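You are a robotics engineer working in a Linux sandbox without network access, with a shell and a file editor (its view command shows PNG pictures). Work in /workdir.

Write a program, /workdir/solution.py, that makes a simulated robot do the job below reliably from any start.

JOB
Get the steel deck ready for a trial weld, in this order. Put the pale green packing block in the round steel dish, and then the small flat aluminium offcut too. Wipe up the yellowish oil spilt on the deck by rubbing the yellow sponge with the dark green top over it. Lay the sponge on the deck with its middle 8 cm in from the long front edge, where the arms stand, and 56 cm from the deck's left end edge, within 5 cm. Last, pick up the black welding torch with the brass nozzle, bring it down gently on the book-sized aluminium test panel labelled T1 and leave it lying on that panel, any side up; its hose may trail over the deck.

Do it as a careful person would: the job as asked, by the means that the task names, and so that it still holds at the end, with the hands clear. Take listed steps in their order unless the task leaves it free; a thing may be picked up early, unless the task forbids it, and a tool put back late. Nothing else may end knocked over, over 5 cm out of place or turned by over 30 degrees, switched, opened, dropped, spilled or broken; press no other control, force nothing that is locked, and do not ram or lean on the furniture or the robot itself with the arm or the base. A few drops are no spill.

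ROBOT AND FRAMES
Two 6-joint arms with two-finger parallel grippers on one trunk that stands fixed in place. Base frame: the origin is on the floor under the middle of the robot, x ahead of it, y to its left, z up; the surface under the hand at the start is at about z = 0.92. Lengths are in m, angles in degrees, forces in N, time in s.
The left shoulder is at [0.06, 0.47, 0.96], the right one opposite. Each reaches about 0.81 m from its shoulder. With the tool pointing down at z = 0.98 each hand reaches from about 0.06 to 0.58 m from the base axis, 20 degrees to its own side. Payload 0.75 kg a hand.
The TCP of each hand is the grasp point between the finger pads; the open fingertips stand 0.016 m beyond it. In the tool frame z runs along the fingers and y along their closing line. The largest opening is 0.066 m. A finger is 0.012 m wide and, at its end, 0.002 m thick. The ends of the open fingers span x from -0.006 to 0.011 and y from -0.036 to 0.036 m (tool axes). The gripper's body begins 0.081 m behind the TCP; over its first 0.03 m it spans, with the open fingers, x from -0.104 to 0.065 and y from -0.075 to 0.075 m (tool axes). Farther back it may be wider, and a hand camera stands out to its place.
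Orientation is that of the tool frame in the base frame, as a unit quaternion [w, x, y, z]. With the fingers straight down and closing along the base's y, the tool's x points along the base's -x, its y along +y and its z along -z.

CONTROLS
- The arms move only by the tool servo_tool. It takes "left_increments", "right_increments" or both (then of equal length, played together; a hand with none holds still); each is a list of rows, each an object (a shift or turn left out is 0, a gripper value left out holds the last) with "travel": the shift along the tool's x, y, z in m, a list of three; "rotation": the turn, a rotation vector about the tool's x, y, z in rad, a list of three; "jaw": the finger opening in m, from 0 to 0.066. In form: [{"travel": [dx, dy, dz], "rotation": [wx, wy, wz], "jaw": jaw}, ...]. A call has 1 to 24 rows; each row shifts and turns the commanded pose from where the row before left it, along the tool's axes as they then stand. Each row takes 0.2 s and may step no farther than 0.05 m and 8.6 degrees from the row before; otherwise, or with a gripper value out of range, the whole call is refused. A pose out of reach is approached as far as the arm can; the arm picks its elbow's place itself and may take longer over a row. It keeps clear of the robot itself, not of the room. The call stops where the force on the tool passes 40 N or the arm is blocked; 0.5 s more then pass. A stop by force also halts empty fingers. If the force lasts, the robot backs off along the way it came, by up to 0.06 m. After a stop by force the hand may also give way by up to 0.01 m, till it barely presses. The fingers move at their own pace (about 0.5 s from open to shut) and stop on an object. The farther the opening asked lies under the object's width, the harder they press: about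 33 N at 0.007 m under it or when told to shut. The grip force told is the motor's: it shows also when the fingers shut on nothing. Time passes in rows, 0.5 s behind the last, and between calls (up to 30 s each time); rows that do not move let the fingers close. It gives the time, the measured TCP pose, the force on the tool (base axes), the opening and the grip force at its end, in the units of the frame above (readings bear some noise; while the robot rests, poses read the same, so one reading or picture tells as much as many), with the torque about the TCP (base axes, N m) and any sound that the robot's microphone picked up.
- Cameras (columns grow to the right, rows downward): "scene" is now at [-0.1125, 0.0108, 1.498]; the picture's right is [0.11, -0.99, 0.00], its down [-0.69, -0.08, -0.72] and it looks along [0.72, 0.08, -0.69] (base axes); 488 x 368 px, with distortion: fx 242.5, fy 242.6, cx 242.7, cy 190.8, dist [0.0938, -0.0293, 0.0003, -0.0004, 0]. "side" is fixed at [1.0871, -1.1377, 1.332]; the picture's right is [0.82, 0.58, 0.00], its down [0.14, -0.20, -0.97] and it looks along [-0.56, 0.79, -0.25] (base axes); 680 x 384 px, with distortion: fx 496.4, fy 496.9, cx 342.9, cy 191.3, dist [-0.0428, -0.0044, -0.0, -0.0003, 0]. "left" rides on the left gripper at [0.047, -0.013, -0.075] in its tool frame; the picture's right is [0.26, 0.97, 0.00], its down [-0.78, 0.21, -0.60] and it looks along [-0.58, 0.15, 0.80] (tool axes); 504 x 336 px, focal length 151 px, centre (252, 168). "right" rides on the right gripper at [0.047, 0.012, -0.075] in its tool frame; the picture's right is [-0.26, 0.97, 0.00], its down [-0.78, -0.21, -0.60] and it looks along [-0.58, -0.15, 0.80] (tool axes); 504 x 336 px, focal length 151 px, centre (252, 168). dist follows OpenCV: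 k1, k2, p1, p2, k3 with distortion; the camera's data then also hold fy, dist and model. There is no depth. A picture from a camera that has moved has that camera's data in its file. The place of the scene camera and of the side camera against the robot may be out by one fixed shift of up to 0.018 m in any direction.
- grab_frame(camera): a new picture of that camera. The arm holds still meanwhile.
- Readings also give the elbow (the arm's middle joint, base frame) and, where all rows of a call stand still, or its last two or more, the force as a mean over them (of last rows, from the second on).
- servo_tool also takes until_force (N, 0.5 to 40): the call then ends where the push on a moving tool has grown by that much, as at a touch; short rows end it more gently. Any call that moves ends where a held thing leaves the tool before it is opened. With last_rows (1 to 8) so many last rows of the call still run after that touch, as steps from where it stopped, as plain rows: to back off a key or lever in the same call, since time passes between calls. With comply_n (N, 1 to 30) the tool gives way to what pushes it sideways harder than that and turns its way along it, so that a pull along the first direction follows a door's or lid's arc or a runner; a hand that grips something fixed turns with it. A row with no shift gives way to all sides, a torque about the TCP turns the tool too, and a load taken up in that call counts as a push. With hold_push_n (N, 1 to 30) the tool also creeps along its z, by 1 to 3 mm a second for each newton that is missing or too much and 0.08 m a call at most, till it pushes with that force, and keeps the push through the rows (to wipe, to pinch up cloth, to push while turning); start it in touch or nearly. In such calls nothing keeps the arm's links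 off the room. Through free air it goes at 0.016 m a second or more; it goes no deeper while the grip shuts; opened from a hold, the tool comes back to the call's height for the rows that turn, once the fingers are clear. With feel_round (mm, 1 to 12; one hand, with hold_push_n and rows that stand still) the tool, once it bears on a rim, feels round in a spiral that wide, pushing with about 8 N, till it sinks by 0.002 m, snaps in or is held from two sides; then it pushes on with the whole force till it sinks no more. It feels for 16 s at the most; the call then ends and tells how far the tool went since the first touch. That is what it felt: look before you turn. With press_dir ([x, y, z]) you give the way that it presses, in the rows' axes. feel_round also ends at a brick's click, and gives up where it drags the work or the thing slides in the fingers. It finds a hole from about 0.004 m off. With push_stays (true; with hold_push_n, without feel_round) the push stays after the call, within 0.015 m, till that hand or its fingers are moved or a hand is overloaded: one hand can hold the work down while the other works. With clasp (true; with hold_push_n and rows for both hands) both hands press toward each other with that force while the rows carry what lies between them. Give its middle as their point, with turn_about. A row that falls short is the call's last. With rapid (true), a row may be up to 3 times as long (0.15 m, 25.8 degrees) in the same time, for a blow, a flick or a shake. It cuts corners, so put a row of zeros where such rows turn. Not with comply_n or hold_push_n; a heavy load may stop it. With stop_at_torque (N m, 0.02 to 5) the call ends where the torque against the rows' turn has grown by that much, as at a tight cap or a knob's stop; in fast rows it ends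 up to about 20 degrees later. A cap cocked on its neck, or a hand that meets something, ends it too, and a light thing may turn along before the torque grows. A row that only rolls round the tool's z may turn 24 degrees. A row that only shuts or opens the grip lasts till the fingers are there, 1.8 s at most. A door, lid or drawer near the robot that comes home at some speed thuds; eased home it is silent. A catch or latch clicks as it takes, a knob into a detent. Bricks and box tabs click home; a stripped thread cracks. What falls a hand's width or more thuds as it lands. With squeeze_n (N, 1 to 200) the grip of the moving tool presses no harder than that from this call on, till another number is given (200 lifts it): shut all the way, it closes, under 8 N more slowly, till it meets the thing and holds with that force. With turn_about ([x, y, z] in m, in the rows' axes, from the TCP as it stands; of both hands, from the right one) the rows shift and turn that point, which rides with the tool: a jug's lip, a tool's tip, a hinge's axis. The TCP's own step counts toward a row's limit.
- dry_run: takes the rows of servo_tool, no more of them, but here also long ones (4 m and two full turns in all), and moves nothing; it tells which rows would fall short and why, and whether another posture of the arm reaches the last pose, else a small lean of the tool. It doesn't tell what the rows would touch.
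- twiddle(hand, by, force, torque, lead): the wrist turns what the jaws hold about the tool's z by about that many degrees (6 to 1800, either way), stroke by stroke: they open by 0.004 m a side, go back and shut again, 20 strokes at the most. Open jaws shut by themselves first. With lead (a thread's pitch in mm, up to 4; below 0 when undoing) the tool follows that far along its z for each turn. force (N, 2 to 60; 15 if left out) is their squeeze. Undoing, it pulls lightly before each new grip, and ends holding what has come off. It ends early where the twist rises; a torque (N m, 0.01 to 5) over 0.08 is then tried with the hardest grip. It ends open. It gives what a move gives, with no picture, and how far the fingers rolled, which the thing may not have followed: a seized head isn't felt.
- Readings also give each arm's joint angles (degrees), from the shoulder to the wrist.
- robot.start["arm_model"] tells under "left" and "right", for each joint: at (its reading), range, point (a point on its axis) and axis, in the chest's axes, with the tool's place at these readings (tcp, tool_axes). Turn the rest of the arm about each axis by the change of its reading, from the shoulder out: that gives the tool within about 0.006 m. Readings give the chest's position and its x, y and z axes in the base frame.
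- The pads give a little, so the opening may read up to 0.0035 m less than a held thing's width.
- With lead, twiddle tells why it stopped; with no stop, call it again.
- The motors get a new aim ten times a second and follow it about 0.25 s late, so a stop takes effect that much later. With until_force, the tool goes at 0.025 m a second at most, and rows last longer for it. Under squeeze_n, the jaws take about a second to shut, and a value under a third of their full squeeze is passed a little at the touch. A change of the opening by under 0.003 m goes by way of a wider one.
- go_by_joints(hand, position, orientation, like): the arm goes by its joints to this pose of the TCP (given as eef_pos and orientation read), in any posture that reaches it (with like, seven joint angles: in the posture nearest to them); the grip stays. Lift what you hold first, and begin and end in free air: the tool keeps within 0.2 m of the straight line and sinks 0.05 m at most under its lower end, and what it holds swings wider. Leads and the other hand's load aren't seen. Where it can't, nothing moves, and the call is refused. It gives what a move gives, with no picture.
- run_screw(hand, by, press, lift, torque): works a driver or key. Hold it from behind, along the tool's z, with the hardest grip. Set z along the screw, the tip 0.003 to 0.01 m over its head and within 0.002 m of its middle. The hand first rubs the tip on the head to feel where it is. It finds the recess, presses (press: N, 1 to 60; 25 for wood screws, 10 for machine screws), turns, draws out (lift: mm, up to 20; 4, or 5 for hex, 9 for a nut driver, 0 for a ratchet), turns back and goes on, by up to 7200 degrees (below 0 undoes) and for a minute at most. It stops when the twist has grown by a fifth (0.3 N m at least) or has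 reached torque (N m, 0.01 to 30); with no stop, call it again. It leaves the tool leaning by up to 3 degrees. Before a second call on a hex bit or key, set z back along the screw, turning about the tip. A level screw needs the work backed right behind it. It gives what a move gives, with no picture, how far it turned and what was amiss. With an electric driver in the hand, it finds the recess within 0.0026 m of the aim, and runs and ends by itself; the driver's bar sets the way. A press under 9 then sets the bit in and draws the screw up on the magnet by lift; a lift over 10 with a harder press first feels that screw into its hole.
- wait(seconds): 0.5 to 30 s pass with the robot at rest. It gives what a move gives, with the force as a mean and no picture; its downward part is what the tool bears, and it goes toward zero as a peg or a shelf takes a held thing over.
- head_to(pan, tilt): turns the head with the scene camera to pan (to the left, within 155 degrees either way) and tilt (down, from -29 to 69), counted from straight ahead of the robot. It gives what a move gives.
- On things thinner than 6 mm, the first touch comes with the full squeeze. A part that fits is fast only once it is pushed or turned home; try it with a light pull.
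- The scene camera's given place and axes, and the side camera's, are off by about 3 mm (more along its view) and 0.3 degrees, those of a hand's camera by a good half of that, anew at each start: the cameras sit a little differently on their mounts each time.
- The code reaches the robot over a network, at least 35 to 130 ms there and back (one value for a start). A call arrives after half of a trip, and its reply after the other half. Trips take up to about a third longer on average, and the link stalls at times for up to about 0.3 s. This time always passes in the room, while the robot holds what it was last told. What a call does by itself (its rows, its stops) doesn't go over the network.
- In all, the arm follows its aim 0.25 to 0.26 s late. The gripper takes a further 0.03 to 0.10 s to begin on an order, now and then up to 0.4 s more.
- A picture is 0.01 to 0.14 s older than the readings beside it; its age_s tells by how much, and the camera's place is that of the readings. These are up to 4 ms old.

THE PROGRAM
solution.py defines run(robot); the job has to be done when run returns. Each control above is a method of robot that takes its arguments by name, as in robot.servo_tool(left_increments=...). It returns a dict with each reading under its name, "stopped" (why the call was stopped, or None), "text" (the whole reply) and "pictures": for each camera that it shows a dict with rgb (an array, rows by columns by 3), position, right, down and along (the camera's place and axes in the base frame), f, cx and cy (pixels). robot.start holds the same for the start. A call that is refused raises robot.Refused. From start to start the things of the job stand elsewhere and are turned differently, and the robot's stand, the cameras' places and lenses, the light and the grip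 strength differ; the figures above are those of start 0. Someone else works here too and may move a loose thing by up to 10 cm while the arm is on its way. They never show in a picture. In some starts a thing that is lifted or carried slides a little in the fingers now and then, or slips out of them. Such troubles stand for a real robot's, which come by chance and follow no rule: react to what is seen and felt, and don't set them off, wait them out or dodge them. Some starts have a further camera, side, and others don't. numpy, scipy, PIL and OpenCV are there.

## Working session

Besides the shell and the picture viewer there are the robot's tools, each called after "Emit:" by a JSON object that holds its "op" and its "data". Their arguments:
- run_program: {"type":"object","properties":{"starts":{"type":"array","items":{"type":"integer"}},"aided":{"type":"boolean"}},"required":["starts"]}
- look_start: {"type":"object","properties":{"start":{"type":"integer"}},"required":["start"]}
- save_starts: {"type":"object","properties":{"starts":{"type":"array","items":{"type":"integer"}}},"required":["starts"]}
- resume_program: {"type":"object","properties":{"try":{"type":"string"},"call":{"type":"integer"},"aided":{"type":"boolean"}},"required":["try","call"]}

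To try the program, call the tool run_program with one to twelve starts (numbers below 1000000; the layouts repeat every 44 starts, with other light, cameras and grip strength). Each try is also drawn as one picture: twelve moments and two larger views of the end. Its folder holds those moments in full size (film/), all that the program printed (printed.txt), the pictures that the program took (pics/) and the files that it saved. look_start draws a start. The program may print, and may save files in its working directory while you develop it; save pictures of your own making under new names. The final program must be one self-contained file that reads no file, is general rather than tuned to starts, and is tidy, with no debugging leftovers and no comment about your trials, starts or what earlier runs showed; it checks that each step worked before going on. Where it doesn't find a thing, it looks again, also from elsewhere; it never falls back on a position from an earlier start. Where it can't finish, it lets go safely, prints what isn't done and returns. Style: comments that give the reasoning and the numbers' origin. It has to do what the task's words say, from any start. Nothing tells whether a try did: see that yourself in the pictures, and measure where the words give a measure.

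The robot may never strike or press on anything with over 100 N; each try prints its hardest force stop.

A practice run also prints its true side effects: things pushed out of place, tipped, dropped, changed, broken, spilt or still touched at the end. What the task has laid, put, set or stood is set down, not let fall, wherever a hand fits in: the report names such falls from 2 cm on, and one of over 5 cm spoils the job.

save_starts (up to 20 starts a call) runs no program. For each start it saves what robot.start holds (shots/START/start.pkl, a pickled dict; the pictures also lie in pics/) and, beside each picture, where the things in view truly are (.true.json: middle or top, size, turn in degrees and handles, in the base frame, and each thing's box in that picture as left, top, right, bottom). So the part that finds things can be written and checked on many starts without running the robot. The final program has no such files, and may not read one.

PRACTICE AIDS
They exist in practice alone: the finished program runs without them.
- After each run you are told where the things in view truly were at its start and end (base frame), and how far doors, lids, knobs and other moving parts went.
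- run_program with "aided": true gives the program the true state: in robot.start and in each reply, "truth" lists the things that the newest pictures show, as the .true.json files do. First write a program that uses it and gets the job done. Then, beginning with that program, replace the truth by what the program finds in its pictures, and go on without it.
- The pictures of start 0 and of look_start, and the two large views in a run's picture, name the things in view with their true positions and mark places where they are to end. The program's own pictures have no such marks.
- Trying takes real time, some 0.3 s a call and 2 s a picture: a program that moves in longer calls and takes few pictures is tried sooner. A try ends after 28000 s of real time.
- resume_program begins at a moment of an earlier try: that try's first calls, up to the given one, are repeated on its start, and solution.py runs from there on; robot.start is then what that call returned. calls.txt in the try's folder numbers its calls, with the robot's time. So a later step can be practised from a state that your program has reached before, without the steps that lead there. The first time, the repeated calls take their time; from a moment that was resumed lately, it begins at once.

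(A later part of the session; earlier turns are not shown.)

View /workdir/runs/028_start154/film.png

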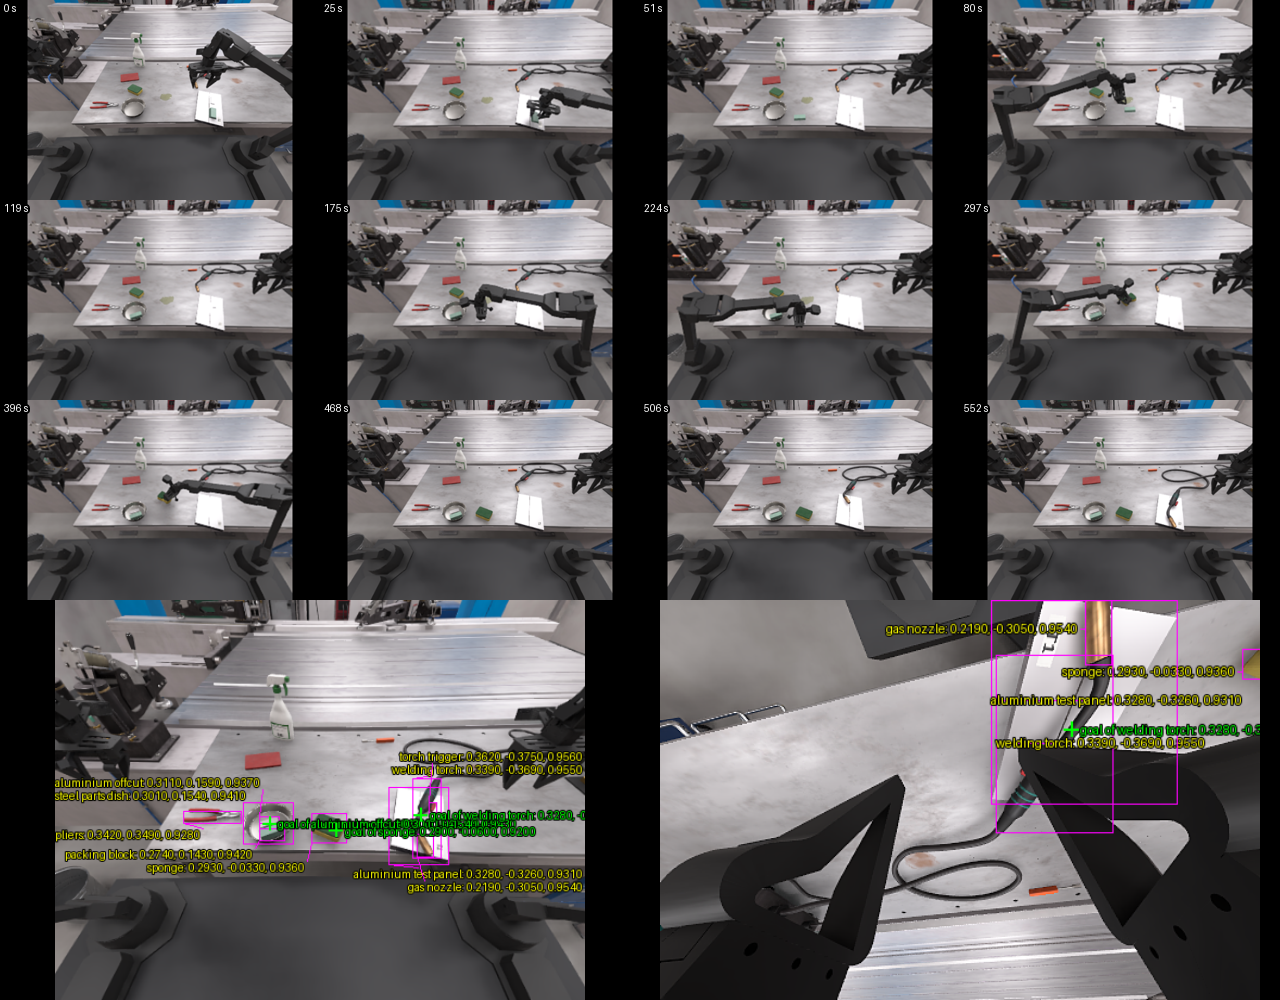

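```bash
cd /workdir && rm -rf src_bak6 && cp -r src src_bak6 && cat src/p0_head* src/p1_view* src/p2_solid*
```

```text
"""Gets the steel deck ready for a trial weld.

The head camera surveys the deck and says roughly where things are. The arm's
readings are some millimetres and degrees off, so every grasp is then aimed
with that hand's own camera, and every height is found by touch. Each step is
checked by eye or by the grip and is tried again from a new look if it failed.

Lengths are in m, forces in N, angles in rad unless a name says degrees.
"""
from collections import Counter, namedtuple
from functools import partial

import cv2
import numpy as np
from scipy.optimize import least_squares
from scipy.spatial.transform import Rotation

DECK_Z = 0.92
UP = np.array([0.0, 0.0, 1.0])
SIDES = ("left", "right")

# The robot, from its description and its arm model.
SHOULDER = {"left": np.array([0.06, 0.47, 0.96]), "right": np.array([0.06, -0.47, 0.96])}
WRIST_TO_TCP = 0.2
ARM_LENGTH = 0.606          # upper arm and forearm, about half of it each
# Near that stretch, friction reads as a force that stops the arm, so it works well short of it where it can.
EASY_STRETCH, TRAVEL_STRETCH, FULL_STRETCH = 0.515, 0.55, 0.572
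JAW_OPEN = 0.066
TRAVEL_Z = DECK_Z + 0.13    # an empty hand at any lean clears all that lies within its reach
TIP_BEYOND_TCP = 0.016

# The things' measured sizes: length, width, height.
PANEL_SIZE = (0.26, 0.15, 0.022)
BLOCK_SIZE = (0.072, 0.040, 0.016)
OFFCUT_SIZE = (0.060, 0.024, 0.006)
SPONGE_SIZE = (0.090, 0.060, 0.032)
PANEL_Z = DECK_Z + PANEL_SIZE[2]
DISH_RIM_RADIUS, DISH_RIM_Z = 0.073, DECK_Z + 0.042
DISH_FLOOR_RADIUS, DISH_FLOOR_Z = 0.065, DECK_Z + 0.014


class Setback(Exception):
    """A step went wrong in a way that a new look and another try may mend."""


# ---------------------------------------------------------------- geometry

def turn(vector):
    """Rotation matrix of a rotation vector."""
    return cv2.Rodrigues(np.asarray(vector, float))[0]


def heading(yaw):
    """Level unit vector at this yaw."""
    return np.array([np.cos(yaw), np.sin(yaw), 0.0])


def bearing(vector):
    return float(np.arctan2(vector[1], vector[0]))


def wrap(angle, period=2 * np.pi):
    return (angle + period / 2) % period - period / 2


def gap(a, b):
    """Level distance between two points."""
    return float(np.hypot(a[0] - b[0], a[1] - b[1]))


def at_height(point, z):
    return np.array([point[0], point[1], z])


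def oblong(length, width, z=0.0, radius=0.0):
    """Outline of a level rectangle about the origin, with rounded corners if asked."""
    points = []
    for quarter, (sx, sy) in enumerate(((1, 1), (-1, 1), (-1, -1), (1, -1))):
        corner = np.array([sx * (length / 2 - radius), sy * (width / 2 - radius), z])
        steps = np.linspace(0, 1, 4) if radius else [0.0]
        points += [corner + radius * heading((quarter + s) * np.pi / 2) for s in steps]
    return np.array(points)


def box(size):
    """Corners of a box that stands on the origin."""
    return np.vstack([oblong(*size[:2]), oblong(*size)])


def lattice(xs, ys, zs=(0.0,)):
    return np.array([(x, y, z) for x in xs for y in ys for z in zs], float)


class Pose:
    """Where a thing lies: the middle of its foot, the yaw of its long axis, and its size as it lies."""

    def __init__(self, point, yaw=0.0, size=None):
        self.point = np.array(point, float)
        self.yaw = float(yaw)
        self.size = size

    def place(self, local):
        return np.asarray(local) @ turn(self.yaw * UP).T + self.point

    def local(self, points):
        return (np.asarray(points) - self.point) @ turn(self.yaw * UP)

    def toward(self, yaw):
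        """The same pose of a thing whose ends are alike, with the one of its two yaws that is nearer to this."""
        return Pose(self.point, yaw + wrap(self.yaw - yaw, np.pi), self.size)

    def inside(self, points):
        """How far inside its outline points lie, seen from above; negative outside."""
        return (np.array(self.size[:2]) / 2 - np.abs(self.local(points)[..., :2])).min(-1)


# ---------------------------------------------------------------- pictures

def blur(image, sigma):
    return cv2.GaussianBlur(image, (0, 0), sigma)


def grow(mask, pixels):
    disc = cv2.getStructuringElement(cv2.MORPH_ELLIPSE, (2 * pixels + 1, 2 * pixels + 1))
    return cv2.dilate(mask.astype(np.uint8), disc) > 0


def filled_hull(shape, pixels):
    """A mask of the convex outline of some (column, row) pairs."""
    mask = np.zeros(shape, np.uint8)
    hull = cv2.convexHull(np.clip(np.rint(pixels * 8), -80000, 80000).astype(np.int32))
    cv2.fillConvexPoly(mask, hull, 1, shift=3)
    return mask > 0


def blobs(mask, least):
    """The connected parts of a mask that have at least so many pixels, largest first."""
    count, labels, stats, _ = cv2.connectedComponentsWithStats(mask.astype(np.uint8))
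    order = sorted(range(1, count), key=lambda i: -stats[i, cv2.CC_STAT_AREA])
    return [labels == i for i in order if stats[i, cv2.CC_STAT_AREA] >= least]


def sample(image, pixels):
    """Bilinear values at an array of (column, row) pairs; zero outside the image."""
    flat = np.asarray(pixels, np.float32).reshape(-1, 2)
    columns = 1024                              # remap takes maps of limited height only
    padded = np.resize(flat, (-(-len(flat) // columns), columns, 2))
    values = cv2.remap(image, padded, None, cv2.INTER_LINEAR)
    values = values.reshape((-1,) + image.shape[2:])[:len(flat)]
    return values.reshape(np.shape(pixels)[:-1] + image.shape[2:])


class View:
    """A picture with its camera, in colours that are measured against the grey deck."""

    def __init__(self, picture):
        self.rgb = np.asarray(picture["rgb"], np.float32)
        self.eye = np.array(picture["position"], float)
        self.axes = np.array([picture["right"], picture["down"], picture["along"]], float)
        self.focal = np.array([picture["f"], picture.get("fy", picture["f"])], float)
        self.centre = np.array([picture["cx"], picture["cy"]]) - 0.5    # to pixel indices
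        self.dist = np.array(picture.get("dist", np.zeros(5)), float)
        self.hidden = np.zeros(self.rgb.shape[:2], bool)
        self.tcp = None                         # a hand's camera: the point it errs about

    def balance(self):
        """Takes out exposure and colour cast; most of what is lit near the robot is bare metal."""
        x, y = np.meshgrid(np.arange(0.25, 0.8, 0.005), np.arange(-0.6, 0.6, 0.005))
        pixels, seen = self.look_up(np.stack([x, y, np.full_like(x, DECK_Z)], -1))
        colours = sample(self.rgb, pixels[seen]) if seen.sum() > 50 else self.rgb[~self.hidden]
        lit = colours[(colours.max(1) > 80) & (colours.max(1) < 245)]
        lit = lit if len(lit) > 50 else colours + 1
        white = np.median(lit / lit[:, 1:2], axis=0) * np.median(lit[:, 1])
        red, green, blue = np.moveaxis(blur(self.rgb, 0.7) / white.astype(np.float32), 2, 0)
        self.glare = (self.rgb.max(2) >= 250) & (self.rgb.min(2) >= 185)     # nearly white, so its tint is false
        self.light = (self.rgb / white.astype(np.float32)).mean(2)
        self.value = np.maximum(np.maximum(red, green), blue)
        self.green = (green - red) * ~self.glare
        self.yellow = (green - blue) * ~self.glare
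        return self

    def nudged(self, error):
        """Eye and axes once the hand is leant about x and y through its TCP and raised."""
        lean = turn([error[0], error[1], 0.0])
        return self.tcp + lean @ (self.eye - self.tcp) + error[2] * UP, self.axes @ lean.T

    def project(self, points, error=None):
        eye, axes = (self.eye, self.axes) if error is None else self.nudged(error)
        local = (np.asarray(points) - eye) @ axes.T
        flat = local[..., :2] / np.maximum(local[..., 2:], 1e-3)
        if self.dist.any():
            # The tangential terms come to under a fifth of a pixel. The polynomial
            # folds back far outside the picture, hence the cap on the radius.
            r2 = np.minimum((flat ** 2).sum(-1, keepdims=True), 2.2)
            flat = flat * (1 + self.dist[0] * r2 + self.dist[1] * r2 ** 2 + self.dist[4] * r2 ** 3)
        return flat * self.focal + self.centre

    def look_up(self, points, error=None):
        """The points' pixels, and which of them are in the picture and not behind the robot."""
        pixels = self.project(points, error)
        rows, columns = self.hidden.shape
        seen = (pixels >= 1).all(-1) & (pixels <= (columns - 2, rows - 2)).all(-1)
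        index = np.where(seen[..., None], np.rint(pixels), 0).astype(int)
        return pixels, seen & ~self.hidden[index[..., 1], index[..., 0]]

    def rays(self, pixels):
        flat = (np.asarray(pixels, float) - self.centre) / self.focal
        if self.dist.any():
            flat = cv2.undistortPoints(flat.reshape(-1, 1, 2), np.eye(3), self.dist).reshape(flat.shape)
        return flat @ self.axes[:2] + self.axes[2]

    def on_level(self, pixels, z):
        """Where the pixels' rays meet the level at height z; far away if they don't."""
        rays = self.rays(pixels)
        return self.eye + rays * (z - self.eye[2]) / np.minimum(rays[..., 2:], -1e-3)

    def hide(self, points, margin):
        """Marks the convex outline of these points as not showing the deck."""
        points = np.asarray(points)
        points = points[(points - self.eye) @ self.axes[2] > 0.005]
        if len(points) >= 3:
            self.hidden |= grow(filled_hull(self.hidden.shape, self.project(points)), margin)


class Map:
    """A view's level at some height, seen from straight above on a regular grid."""

    def __init__(self, view, middle, half, cell):
        self.cell = cell
        self.origin = np.array(middle, float) - (half[0], half[1], 0.0)
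        rows, columns = np.indices((int(2 * half[0] / cell) + 1, int(2 * half[1] / cell) + 1))
        self.points = self.origin + cell * np.stack([rows, columns, 0 * rows], -1)
        pixels, self.seen = view.look_up(self.points)
        self.pixels = pixels.astype(np.float32)

    def of(self, image):
        return cv2.remap(image, self.pixels, None, cv2.INTER_LINEAR, borderMode=cv2.BORDER_REPLICATE)

    def cells(self, points):
        """(column, row) pairs of points, as sample takes them."""
        return ((np.asarray(points) - self.origin) / self.cell)[..., 1::-1]


# A finger's bulk in tool axes, y counted outward from its pad; fitted round its outline in the picture.
FINGER_BULK = np.array([(x, y, z) for z, xs, ys in ((0.017, (-0.007, 0.008), (0.0, 0.004)),
                                                    (-0.03, (-0.012, 0.016), (0.0, 0.042)),
                                                    (-0.06, (-0.022, 0.021), (0.0, 0.07)))
                        for x in xs for y in ys])


def finger_bulks(jaw):
    return [(FINGER_BULK + (0, jaw / 2, 0)) * (1, sign, 1) for sign in (1, -1)]


# ---------------------------------------------------------------- the block and the sponge

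# How far a hand's lean (about x and y) and height may be from what is believed.
HAND_DOUBT = np.array([0.045, 0.045, 0.004])

BLOCK_SHAPE = np.vstack([oblong(*BLOCK_SIZE[:2]), oblong(BLOCK_SIZE[0], 0.028, BLOCK_SIZE[2])])     # its sides lean inward
FOAM_HEIGHT = 0.025             # the rest of the sponge is its green layer
SPONGE_ON_SIDE = (SPONGE_SIZE[0], SPONGE_SIZE[2], 0.066)        # it bears 3 mm outside what shows of its sides
BLOCK_LEANING = (0.06, BLOCK_SIZE[1], 0.04)                     # with one end on the dish's rim


def sponge_slice(bottom, top, quarters):
    """A layer of the sponge once it is rolled by so many quarter turns. At -1 the green faces its left."""
    points = np.vstack([oblong(*SPONGE_SIZE[:2], z - SPONGE_SIZE[2] / 2, 0.007) for z in (bottom, top)])
    return points @ turn([quarters * np.pi / 2, 0, 0]).T + (SPONGE_ON_SIDE if quarters % 2 else SPONGE_SIZE)[2] / 2 * UP


def coloured_patches(view):
    """What may be the block or the sponge: (name, its green patch, the yellow foam that borders on that).

    Against the deck, the block is about half as much yellower as it is greener,
    the sponge's top 0.8 times as much, and the torch's teal rings hardly at all.
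    At a grazing angle the sponge's top pales to the block's tint; its foam still tells.
    """
    least = 8 if view.tcp is None else 40
    shade = np.maximum(view.value, 0.3)             # divided by this, colours are alike in light and shade
    greenness = view.green / shade * ~view.hidden
    yellow = (view.yellow / shade > 0.28) & (greenness < 0.065) & (view.green > -0.6 * view.yellow) & ~view.hidden
    foams, blank = blobs(yellow, least // 2), np.zeros_like(yellow)
    for patch in blobs(greenness > 0.065, least):
        strong = patch & (view.green >= np.median(view.green[patch]))
        tint = np.median(view.yellow[strong]) / np.median(view.green[strong])
        depth, near = np.median(greenness[strong]), grow(patch, 2)
        foam = np.any([blank] + [foam for foam in foams if (foam & near).any()], axis=0)
        # A little under half the colour's strength marks the outline however soft the picture is.
        for core in blobs(patch & (greenness > 0.4 * np.median(greenness[patch])), least)[:1]:
            if 0.2 < tint < 0.66 and 0.08 < depth < 0.27 and foam.sum() < 0.25 * patch.sum():
                # A lamp's glare may wash out its top, and leave only its sides in colour.
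                yield "block", core | filled_hull(core.shape, np.argwhere(core)[:, ::-1]) & grow(view.glare, 1), blank
            elif 0.2 < tint and (foam.any() or 0.55 < tint < 1.3 and depth > 0.16):
                yield "sponge", core, foam
    for foam in foams:
        if foam.sum() > 8 * least:
            yield "sponge", blank, foam


def outline_of(view, patch):
    """Pixels round a patch, without those where the robot or the picture's frame cuts it."""
    fine = cv2.resize(blur(patch.astype(np.float32), 0.7), None, fx=3, fy=3) > 0.5
    contours, _ = cv2.findContours(fine.astype(np.uint8), cv2.RETR_EXTERNAL, cv2.CHAIN_APPROX_NONE)
    if not contours:
        return np.zeros((0, 2))
    pixels = (max(contours, key=len)[::3, 0] + 0.5) / 3 - 0.5
    cut = grow(view.hidden, 2)
    cut[:2] = cut[-2:] = cut[:, :2] = cut[:, -2:] = True
    index = np.rint(pixels).astype(int)
    return pixels[~cut[index[:, 1], index[:, 0]]]


def hull_distance(corners, pixels):
    """How far each pixel lies outside (positive) the convex outline of the corners."""
    hull = corners[cv2.convexHull(corners.astype(np.float32), returnPoints=False)[:, 0]]
    sides = np.roll(hull, -1, 0) - hull
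    normals = sides[:, ::-1] * (1, -1) / (np.linalg.norm(sides, axis=1, keepdims=True) + 1e-9)
    return (pixels @ normals.T - (hull * normals).sum(1)).max(1)


def overlap(view, corners, patch):
    """The share that a patch and the convex outline of these pixels have in common."""
    drawn = filled_hull(patch.shape, corners) & ~view.hidden
    return (drawn & patch).sum() / (drawn | patch).sum()


def fit_shape(view, parts, size, z):
    """Fits a thing that stands at height z. Its parts are pairs of a patch and the convex shape that makes it.

    Seen from a hand, the known size and the perspective also tell how the hand
    truly leans and how high it is. Returns a score (the overlap of shapes and
    patches, less a toll on an unlikely error), the pose and that error of the hand.
    """
    patches, shapes = zip(*parts)
    outlines = [outline_of(view, patch) for patch in patches]
    if min(map(len, outlines)) < 8:
        return 0.0, None, None
    middle = view.on_level(np.argwhere(patches[0]).mean(0)[::-1], z + shapes[0][:, 2].mean())
    # Neighbouring outline pixels err together, so they count as about 40 findings.
    weight = min(1.0, np.sqrt(40 / sum(map(len, outlines)))) / 0.6
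    free = 3 if view.tcp is None else 6

    def corners(q):
        return [view.project(Pose((q[0], q[1], z), q[2]).place(shape), q[3:] if len(q) > 3 else None) for shape in shapes]

    def misfit(q):
        off = np.hstack(list(map(hull_distance, corners(q), outlines)))
        return np.r_[weight * off / (1 + (off / 1.5) ** 2) ** 0.25, q[3:] / HAND_DOUBT[:len(q) - 3]]

    scale = np.r_[0.002, 0.002, 0.05, HAND_DOUBT / 3]
    lopsided = size in (SPONGE_ON_SIDE, BLOCK_LEANING)
    fits = [least_squares(misfit, (middle[0], middle[1], yaw), x_scale=scale[:3], max_nfev=15)
            for yaw in np.arange(8 if lopsided else 4) * np.pi / 4]
    # A hand's lean can make the wrong way round look best at first, so the runner-up is followed too.
    fits = [least_squares(misfit, np.r_[fit.x, np.zeros(free - 3)], x_scale=scale[:free], max_nfev=30)
            for fit in sorted(fits, key=lambda fit: fit.cost)[:1 if view.tcp is None else 3]]
    q = min(fits, key=lambda fit: fit.cost).x
    error = np.r_[q[3:], np.zeros(6 - free)]
    score = np.mean([overlap(view, drawn, patch) for drawn, patch in zip(corners(q), patches)])
    return score - 0.01 * ((error / HAND_DOUBT) ** 2).sum(), Pose((q[0], q[1], z), q[2], size), error


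def best_fit(view, options, z, near, reach):
    """The best of some (parts, size) options that lie within reach of a point: (score, pose, hand error)."""
    best = (0.0, None, None)
    for parts, size in options:
        if best[0] < 0.93 and gap(view.on_level(np.argwhere(parts[0][0]).mean(0)[::-1], z + size[2] / 2), near) < reach:
            best = max(best, fit_shape(view, parts, size, z), key=lambda fit: fit[0])
    return best


def find_block(view, z, near, reach, dish=None):
    patches = [patch for name, patch, _ in coloured_patches(view) if name == "block"]
    parts = [(patch, BLOCK_SHAPE) for patch in patches]
    if z == DISH_FLOOR_Z:
        # The dish may mirror the block's colour, but far more dimly than its lit faces, or its top alone, show it.
        cores = [blobs(patch & (view.green > 0.5 * np.percentile(view.green[patch], 95)), 1)[0] for patch in patches]
        parts += [(core, shape) for core in cores for shape in (BLOCK_SHAPE, BLOCK_SHAPE[4:])]
    best = best_fit(view, [([part], BLOCK_SIZE) for part in parts], z, near, reach)
    if z == DECK_Z and dish is not None and best[0] < 0.75:
        # After a fall it may lean on the rim, which lifts one end by 40 degrees.
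        tipped = (BLOCK_SHAPE - BLOCK_SIZE[2] / 2 * UP) @ turn([0, 0.7, 0]).T
        options = [([(patch, tipped - tipped[:, 2].min() * UP)], BLOCK_LEANING) for patch in patches]
        best = max(best, best_fit(view, options, z, dish.point, DISH_RIM_RADIUS + 0.05), key=lambda fit: fit[0])
    return best


def find_sponge(view, z, near, reach):
    """Fits its whole outline, and that of the layer that faces the camera.

    After a fall it may lie any way up, and being soft it may even stay balanced on a long edge.
    """
    options = []
    for name, green, foam in coloured_patches(view):
        if name != "sponge":
            continue
        whole = ~grow(~grow(green | foam, 2), 2)
        layers = {"green": (green, FOAM_HEIGHT, SPONGE_SIZE[2]), "foam": (foam, 0.0, FOAM_HEIGHT)}
        for quarters, layer in ((0, "green"), (-1, "green"), (-1, "foam"), (2, "foam"), (-0.74, "green"), (-1.26, "foam")):
            patch, bottom, top = layers[layer]
            parts = [(whole, sponge_slice(0.0, SPONGE_SIZE[2], quarters)), (patch, sponge_slice(bottom, top, quarters))]
            options.append((parts, SPONGE_ON_SIDE if quarters % 2 else SPONGE_SIZE))
    return best_fit(view, options, z, near, reach)
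```

```bash
cd /workdir && cat src/p3_edges* src/p4_deck* src/p5_torch*
```

```text
# ---------------------------------------------------------------- bare metal things, by their edges

class Edges:
    """The slopes of a map's brightness. Metal on metal shows little else than its outline."""

    def __init__(self, view, level, faint):
        self.light = level.of(view.light)
        shade = blur(np.log(np.maximum(self.light, 0.05)), 0.7)
        self.slope = [cv2.Sobel(shade, -1, 0, 1) / 8, cv2.Sobel(shade, -1, 1, 0) / 8]     # along x, along y
        self.seen, self.faint = level.seen, faint

    def across(self, yaw):
        """0 to 1: how clearly an edge runs across this direction. One of slope `faint` counts half."""
        cos, sin = np.float32([np.cos(yaw), np.sin(yaw)])
        normal = np.abs(self.slope[0] * cos + self.slope[1] * sin)
        askew = np.abs(self.slope[1] * cos - self.slope[0] * sin)
        return blur(np.where(self.seen, normal / (normal + 2 * askew + self.faint), np.float32(0.15)), 0.8)


class Hairlines:
    """The thin dark lines of a map, and the dark flanks of its steps; soft shadows don't count."""

    def __init__(self, view, level, faint):
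        self.light = level.of(view.light)
        shade = blur(np.log(np.maximum(self.light, 0.05)), 0.9)
        self.bend = [cv2.Sobel(shade, -1, dx, dy) / (4 * faint) for dx, dy in ((0, 2), (1, 1), (2, 0))]
        # Where the picture is burnt out to white, a line may well be there and not show.
        self.seen = level.seen & (level.of(blur(view.rgb.min(2), 0.7)) < 252)
        self.unseen = np.where(level.seen, np.float32(0.25), np.float32(0.1))

    def across(self, yaw):
        """Up to 1 on a line across this direction. Grain gives either sign and cancels along a side."""
        cos, sin = np.float32([np.cos(yaw), np.sin(yaw)])
        bend = self.bend[0] * cos ** 2 + self.bend[1] * 2 * cos * sin + self.bend[2] * sin ** 2
        return np.where(self.seen, np.clip(bend, -1, 1), self.unseen)


def mean_over(image, outline, cell):
    """For each cell of a map, the mean over a line or convex area that is placed about that cell."""
    half = int(np.abs(outline).max() / cell) + 2
    kernel = np.zeros((2 * half + 1, 2 * half + 1), np.float32)
    cv2.fillConvexPoly(kernel, np.rint((outline[:, 1::-1] / cell + half) * 8).astype(np.int32), 1.0, shift=3)
    return cv2.filter2D(image, -1, kernel / kernel.sum(), borderType=cv2.BORDER_REPLICATE)


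def search_oblong(level, edges, size, plain, overrun=0.0):
    """The place and yaw at which all four sides of an oblong lie best on edges: (score, pose).

    plain is 1 where the map looks like the thing's top, and less where it doesn't.
    A long side counts for less if its line runs on past a corner, as far as overrun.
    """
    best = (0.0, None)
    for yaw in np.radians(np.arange(-90, 90, 3)):
        frame = Pose(np.zeros(3), yaw)
        corners = frame.place(oblong(*size[:2]))
        long_sides, ends = edges.across(yaw + np.pi / 2), edges.across(yaw)
        sides = []
        for i in range(4):
            image, start, end = (long_sides, ends)[i % 2], corners[i], corners[(i + 1) % 4]
            sides.append(mean_over(image, np.array([start, end]), level.cell))
            if overrun and i % 2 == 0:
                past = np.outer((0.3, 1.0), end - start) * overrun / size[0]
                beyond = np.maximum(mean_over(image, end + past, level.cell), mean_over(image, start - past, level.cell))
                sides[-1] -= np.maximum(beyond - 0.3, 0.0)
        # A cell's slack allows for a scale error. By the geometric mean, one
        # strong line can't make up for sides that aren't there.
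        sides = [cv2.dilate(side, np.ones((3, 3))) for side in sides]
        score = np.prod(np.maximum(sides, 0.0) + np.float32(0.05), axis=0) ** 0.25
        score *= mean_over(plain, 0.85 * corners, level.cell)
        cell = np.unravel_index(score.argmax(), score.shape)
        if score[cell] > best[0]:
            best = (float(score[cell]), Pose(level.points[cell] - size[2] * UP, yaw, size))
    return best


def find_panel(view, corner):
    # The search ends short of the deck's own corner, which would pass for two of the panel's sides.
    level = Map(view, corner.place((0.21, -0.8, PANEL_SIZE[2])), (0.33, 0.62), 0.003)
    edges = Edges(view, level, 0.012)
    # Aluminium is brighter than the steel. What is nearly black is the torch, which may lie on it.
    bright = np.clip((edges.light - 0.5) / 0.65, 0, 1)
    return search_oblong(level, edges, PANEL_SIZE, np.where(level.seen & (edges.light > 0.5), bright, np.float32(0.7)))


def find_offcut(view, z, near, reach, ground):
    """Looks from a hand, within reach of a point, for the offcut lying at height z: (score, pose).

    ground(points) gives the height of what it would lie on. That rules out the edges of the panel and the deck.
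    """
    level = Map(view, at_height(near, z + OFFCUT_SIZE[2]), (reach + 0.035,) * 2, 0.001)
    lines = Hairlines(view, level, 0.008)
    # The panel's label is of about the same size, but bears dark writing. The block and the oil have colour.
    marked = lines.light < 0.8 * cv2.medianBlur(np.uint8(np.clip(lines.light * 100, 0, 255)), 21) / 100
    tinted = np.maximum(np.abs(level.of(view.green)), level.of(view.yellow)) > 0.09
    plain = np.where(level.seen, np.where(marked | tinted | (lines.light < 0.5), -8.0, 1.0), 0.6)
    plain -= 0.7 * (ground(level.points) != z)
    plain -= np.maximum(np.linalg.norm((level.points - near)[..., :2], axis=-1) - 0.03, 0.0)      # a tenth less 0.13 m off
    return search_oblong(level, lines, OFFCUT_SIZE, np.float32(plain), 0.025)


def find_dish(view, near, reach):
    """The place where both the rim and the edge of the floor lie best on edges: (score, pose)."""
    cell = 0.003 if view.tcp is None else 0.0015
    yaws = np.arange(20) * np.pi / 20
    score = 1.0
    for radius, z in ((DISH_RIM_RADIUS, DISH_RIM_Z), (DISH_FLOOR_RADIUS, DISH_FLOOR_Z)):
        level = Map(view, at_height(near, z), np.minimum(reach, (0.3, 0.7)) + DISH_RIM_RADIUS, cell)
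        edges = Edges(view, level, 0.02)
        ring = 0.0
        for yaw in yaws:
            found = np.dstack([edges.across(yaw) * level.seen, level.seen]).astype(np.float32)
            for spoke in (radius * heading(yaw), -radius * heading(yaw)):
                ring += cv2.warpAffine(found, np.c_[np.eye(2), -spoke[1::-1] / cell], level.seen.shape[::-1])
        # The fingers and what they hold may hide up to half of the circle at no cost.
        score = score * np.sqrt(ring[..., 0] / np.maximum(ring[..., 1], len(yaws)))
    best = np.unravel_index(score.argmax(), score.shape)
    return float(score[best]), Pose(at_height(level.points[best], DECK_Z))


# ---------------------------------------------------------------- the deck and the oil

def find_corner(view):
    """The deck's front left corner, with the yaw that points from the front edge inward; or None."""
    x, y = np.meshgrid(np.arange(0.1, 0.6, 0.003), np.arange(-0.4, 1.0, 0.003), indexing="ij")
    shade = np.log(np.maximum(view.light, 0.05))
    ahead = np.abs(y[0]) < 0.35                 # the stretch of the front edge between the arms
    best = None
    for yaw in np.radians(np.arange(-10, 10.1, 0.5)):
        points = Pose((0, 0, DECK_Z), yaw).place(np.stack([x, y, 0 * x], -1))
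        pixels, seen = view.look_up(points)
        flat = sample(shade, pixels)
        # Coming from the robot, the plate's dark side gives way to its top, which stays bright.
        rise = np.median((flat[4:] - flat[:-4])[:, ahead], axis=1)
        profile = np.median(flat[:, ahead], axis=1)
        stays_bright = np.array([profile[i + 4:i + 40].min() > -0.5 for i in range(len(rise) - 1)] + [False])
        front = int((rise * stays_bright).argmax())
        if stays_bright[front] and (best is None or rise[front] > best[0]):
            best = (rise[front], front + 2, points, flat, seen, yaw)
    if best is None or best[0] < 0.1:
        return None
    _, front, points, flat, seen, yaw = best

    # The left edge is a step down to the darker floor that runs square to the front edge.
    # It must show over three quarters of 0.27 m, which nothing that lies on the deck does.
    top = slice(front + 4, front + 94)
    step = (flat[top, :-6] - flat[top, 6:]) * (seen[top, :-6] & seen[top, 6:])
    score = np.percentile(step, 25, axis=0) * (y[0, 3:-3] > 0.2)
    if score.max() < 0.1:                       # the true step is 0.2 or more, any other under 0.06
        return None
    return Pose(points[front, score.argmax() + 3] - 0.011 * heading(yaw), yaw)      # the dark bevel is 11 mm wide


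def oil_spots(view, middle, half, least):
    """The patches, as arrays of points, that are yellower than the deck by at least so much.

    Oil is about 0.15 yellower than the deck and neither greener nor redder. That
    tells it from rust and brass, which are redder, and from the far yellower sponge.
    """
    level = Map(view, at_height(middle, DECK_Z), half, 0.003)
    yellow, green = level.of(view.yellow), level.of(view.green)
    patches = blobs((yellow - np.median(yellow[level.seen]) > least) & level.seen, 6)
    return [level.points[patch] for patch in patches
            if np.percentile(yellow[patch], 90) < 0.28 and np.median(np.abs(green[patch])) < 0.04
            and np.median(level.of(view.value)[patch]) > 0.55]


# ---------------------------------------------------------------- the torch

# The torch's pose is that of its handle, with the yaw toward the hose.
HANDLE_RADIUS = 0.018
HANDLE_RISE = 0.021                 # of its axis over what it lies on
HANDLE_SIZE = (0.137, 2 * HANDLE_RADIUS, HANDLE_RISE + HANDLE_RADIUS)
RINGS_AT = np.array([0.021, 0.0, 0.0])
NOZZLE_AT = np.array([-0.185, -0.034, 0.0])
NOZZLE_ROOT_AT = np.array([-0.165, -0.02, 0.0])
TORCH_MIDDLE_AT = np.array([-0.06, -0.015, 0.0])
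NOZZLE_RADIUS = 0.011
NOZZLE_SIZE = (0.056, 2 * NOZZLE_RADIUS, 2 * NOZZLE_RADIUS)
NOZZLE_SHAPE = np.array([(x, r * np.cos(a), NOZZLE_RADIUS + r * np.sin(a))
                         for x, r in ((-0.028, 0.009), (0.0, NOZZLE_RADIUS), (0.028, 0.009))
                         for a in np.arange(8) * np.pi / 4])


def teal_spots(view, z, near, reach):
    """The middles of the few most teal patches at this height."""
    level = Map(view, at_height(near, z), (min(reach, 0.4), reach), 0.002)
    plausible = (view.yellow < 0.5 * view.green) & (view.light < 0.7)
    teal = blur(level.of(blur(view.green * plausible, 0.8)) * level.seen, 3)      # merges the three rings
    for _ in range(4):
        peak = np.unravel_index(teal.argmax(), teal.shape)
        if teal[peak] < 0.02:
            return
        patch = next(patch for patch in blobs(teal > 0.6 * teal[peak], 1) if patch[peak])
        yield level.points[patch].mean(0)
        teal[grow(patch, 12)] = 0


def find_torch(view, z, near, reach):
    """Teal rings on a thick dark bar that has a red trigger ahead of them: (score, pose)."""
    dark = np.clip((0.65 - view.light) / 0.25, 0, 1) * (view.green > -0.1)
    red = np.clip((-view.green - 0.05) / 0.1, 0, 1) * (view.yellow < 0.08)
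    bar = np.arange(-0.075, 0.036, 0.01)
    # Each cue: a picture, where on the torch it should be high, and what counts where that is hidden.
    cues = ((dark, lattice(bar, (-0.014, -0.007, 0, 0.007, 0.014)), 0.7),                     # handle
            (1 - dark, lattice(bar, (-0.032, -0.024, 0.024, 0.032)), 0.5),                    # deck beside it
            (0.5 + dark / 2, lattice(np.arange(-0.15, -0.09, 0.01), (-0.004, 0, 0.004)), 0.9),    # neck
            (0.4 + 6 * red, lattice((-0.055, -0.045, -0.035), np.arange(-0.035, 0.036, 0.007)), 0.4))    # trigger
    best = (0.0, None)
    # What shows of the rings is their upper side. That places them along the handle,
    # while the ray through their middle goes on to meet the handle's axis.
    for upper in teal_spots(view, z + HANDLE_RISE + 0.75 * HANDLE_RADIUS, near, reach):
        spot = view.on_level(view.project(upper), z + HANDLE_RISE)
        for yaw in np.radians(np.arange(0, 360, 3)):
            spots = spot + np.arange(-0.012, 0.0121, 0.0015)[:, None] * heading(yaw + np.pi / 2)
            score = 1.0
            for image, local, unknown in cues:
                pixels, seen = view.look_up(spots[:, None] + local @ turn(yaw * UP).T)
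                score = score * np.minimum(np.where(seen, sample(image, pixels), unknown).mean(1), 1.0)
            if score.max() > best[0]:
                axis = Pose(at_height(spots[score.argmax()], z), yaw)
                best = (float(score.max()), Pose(axis.place(axis.local(upper) * (1, 0, 0) - RINGS_AT), yaw, HANDLE_SIZE))
    return best


def find_nozzle(view, torch, z):
    """The brass piece about 0.19 m ahead of the handle's middle, with its yaw toward the handle; or None."""
    brass = (view.green < -0.04) & (view.yellow > 0.05) & ~view.hidden      # both redder and yellower than the deck
    reach = 1 if view.tcp is None else 4        # closes the highlight that runs along the nozzle
    for patch in blobs(~grow(~grow(brass, reach), reach), 12 if view.tcp is None else 150):
        along, across, _ = torch.local(view.on_level(np.argwhere(patch).mean(0)[::-1], z + NOZZLE_RADIUS))
        if abs(along - NOZZLE_AT[0]) < 0.05 and abs(across) < 0.08:
            score, pose, _ = fit_shape(view, [(patch, NOZZLE_SHAPE)], NOZZLE_SIZE, z)
            if score > 0.35:
                return Pose(pose.point, torch.yaw + wrap(pose.yaw - torch.yaw, np.pi), NOZZLE_SIZE)
    return None
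```

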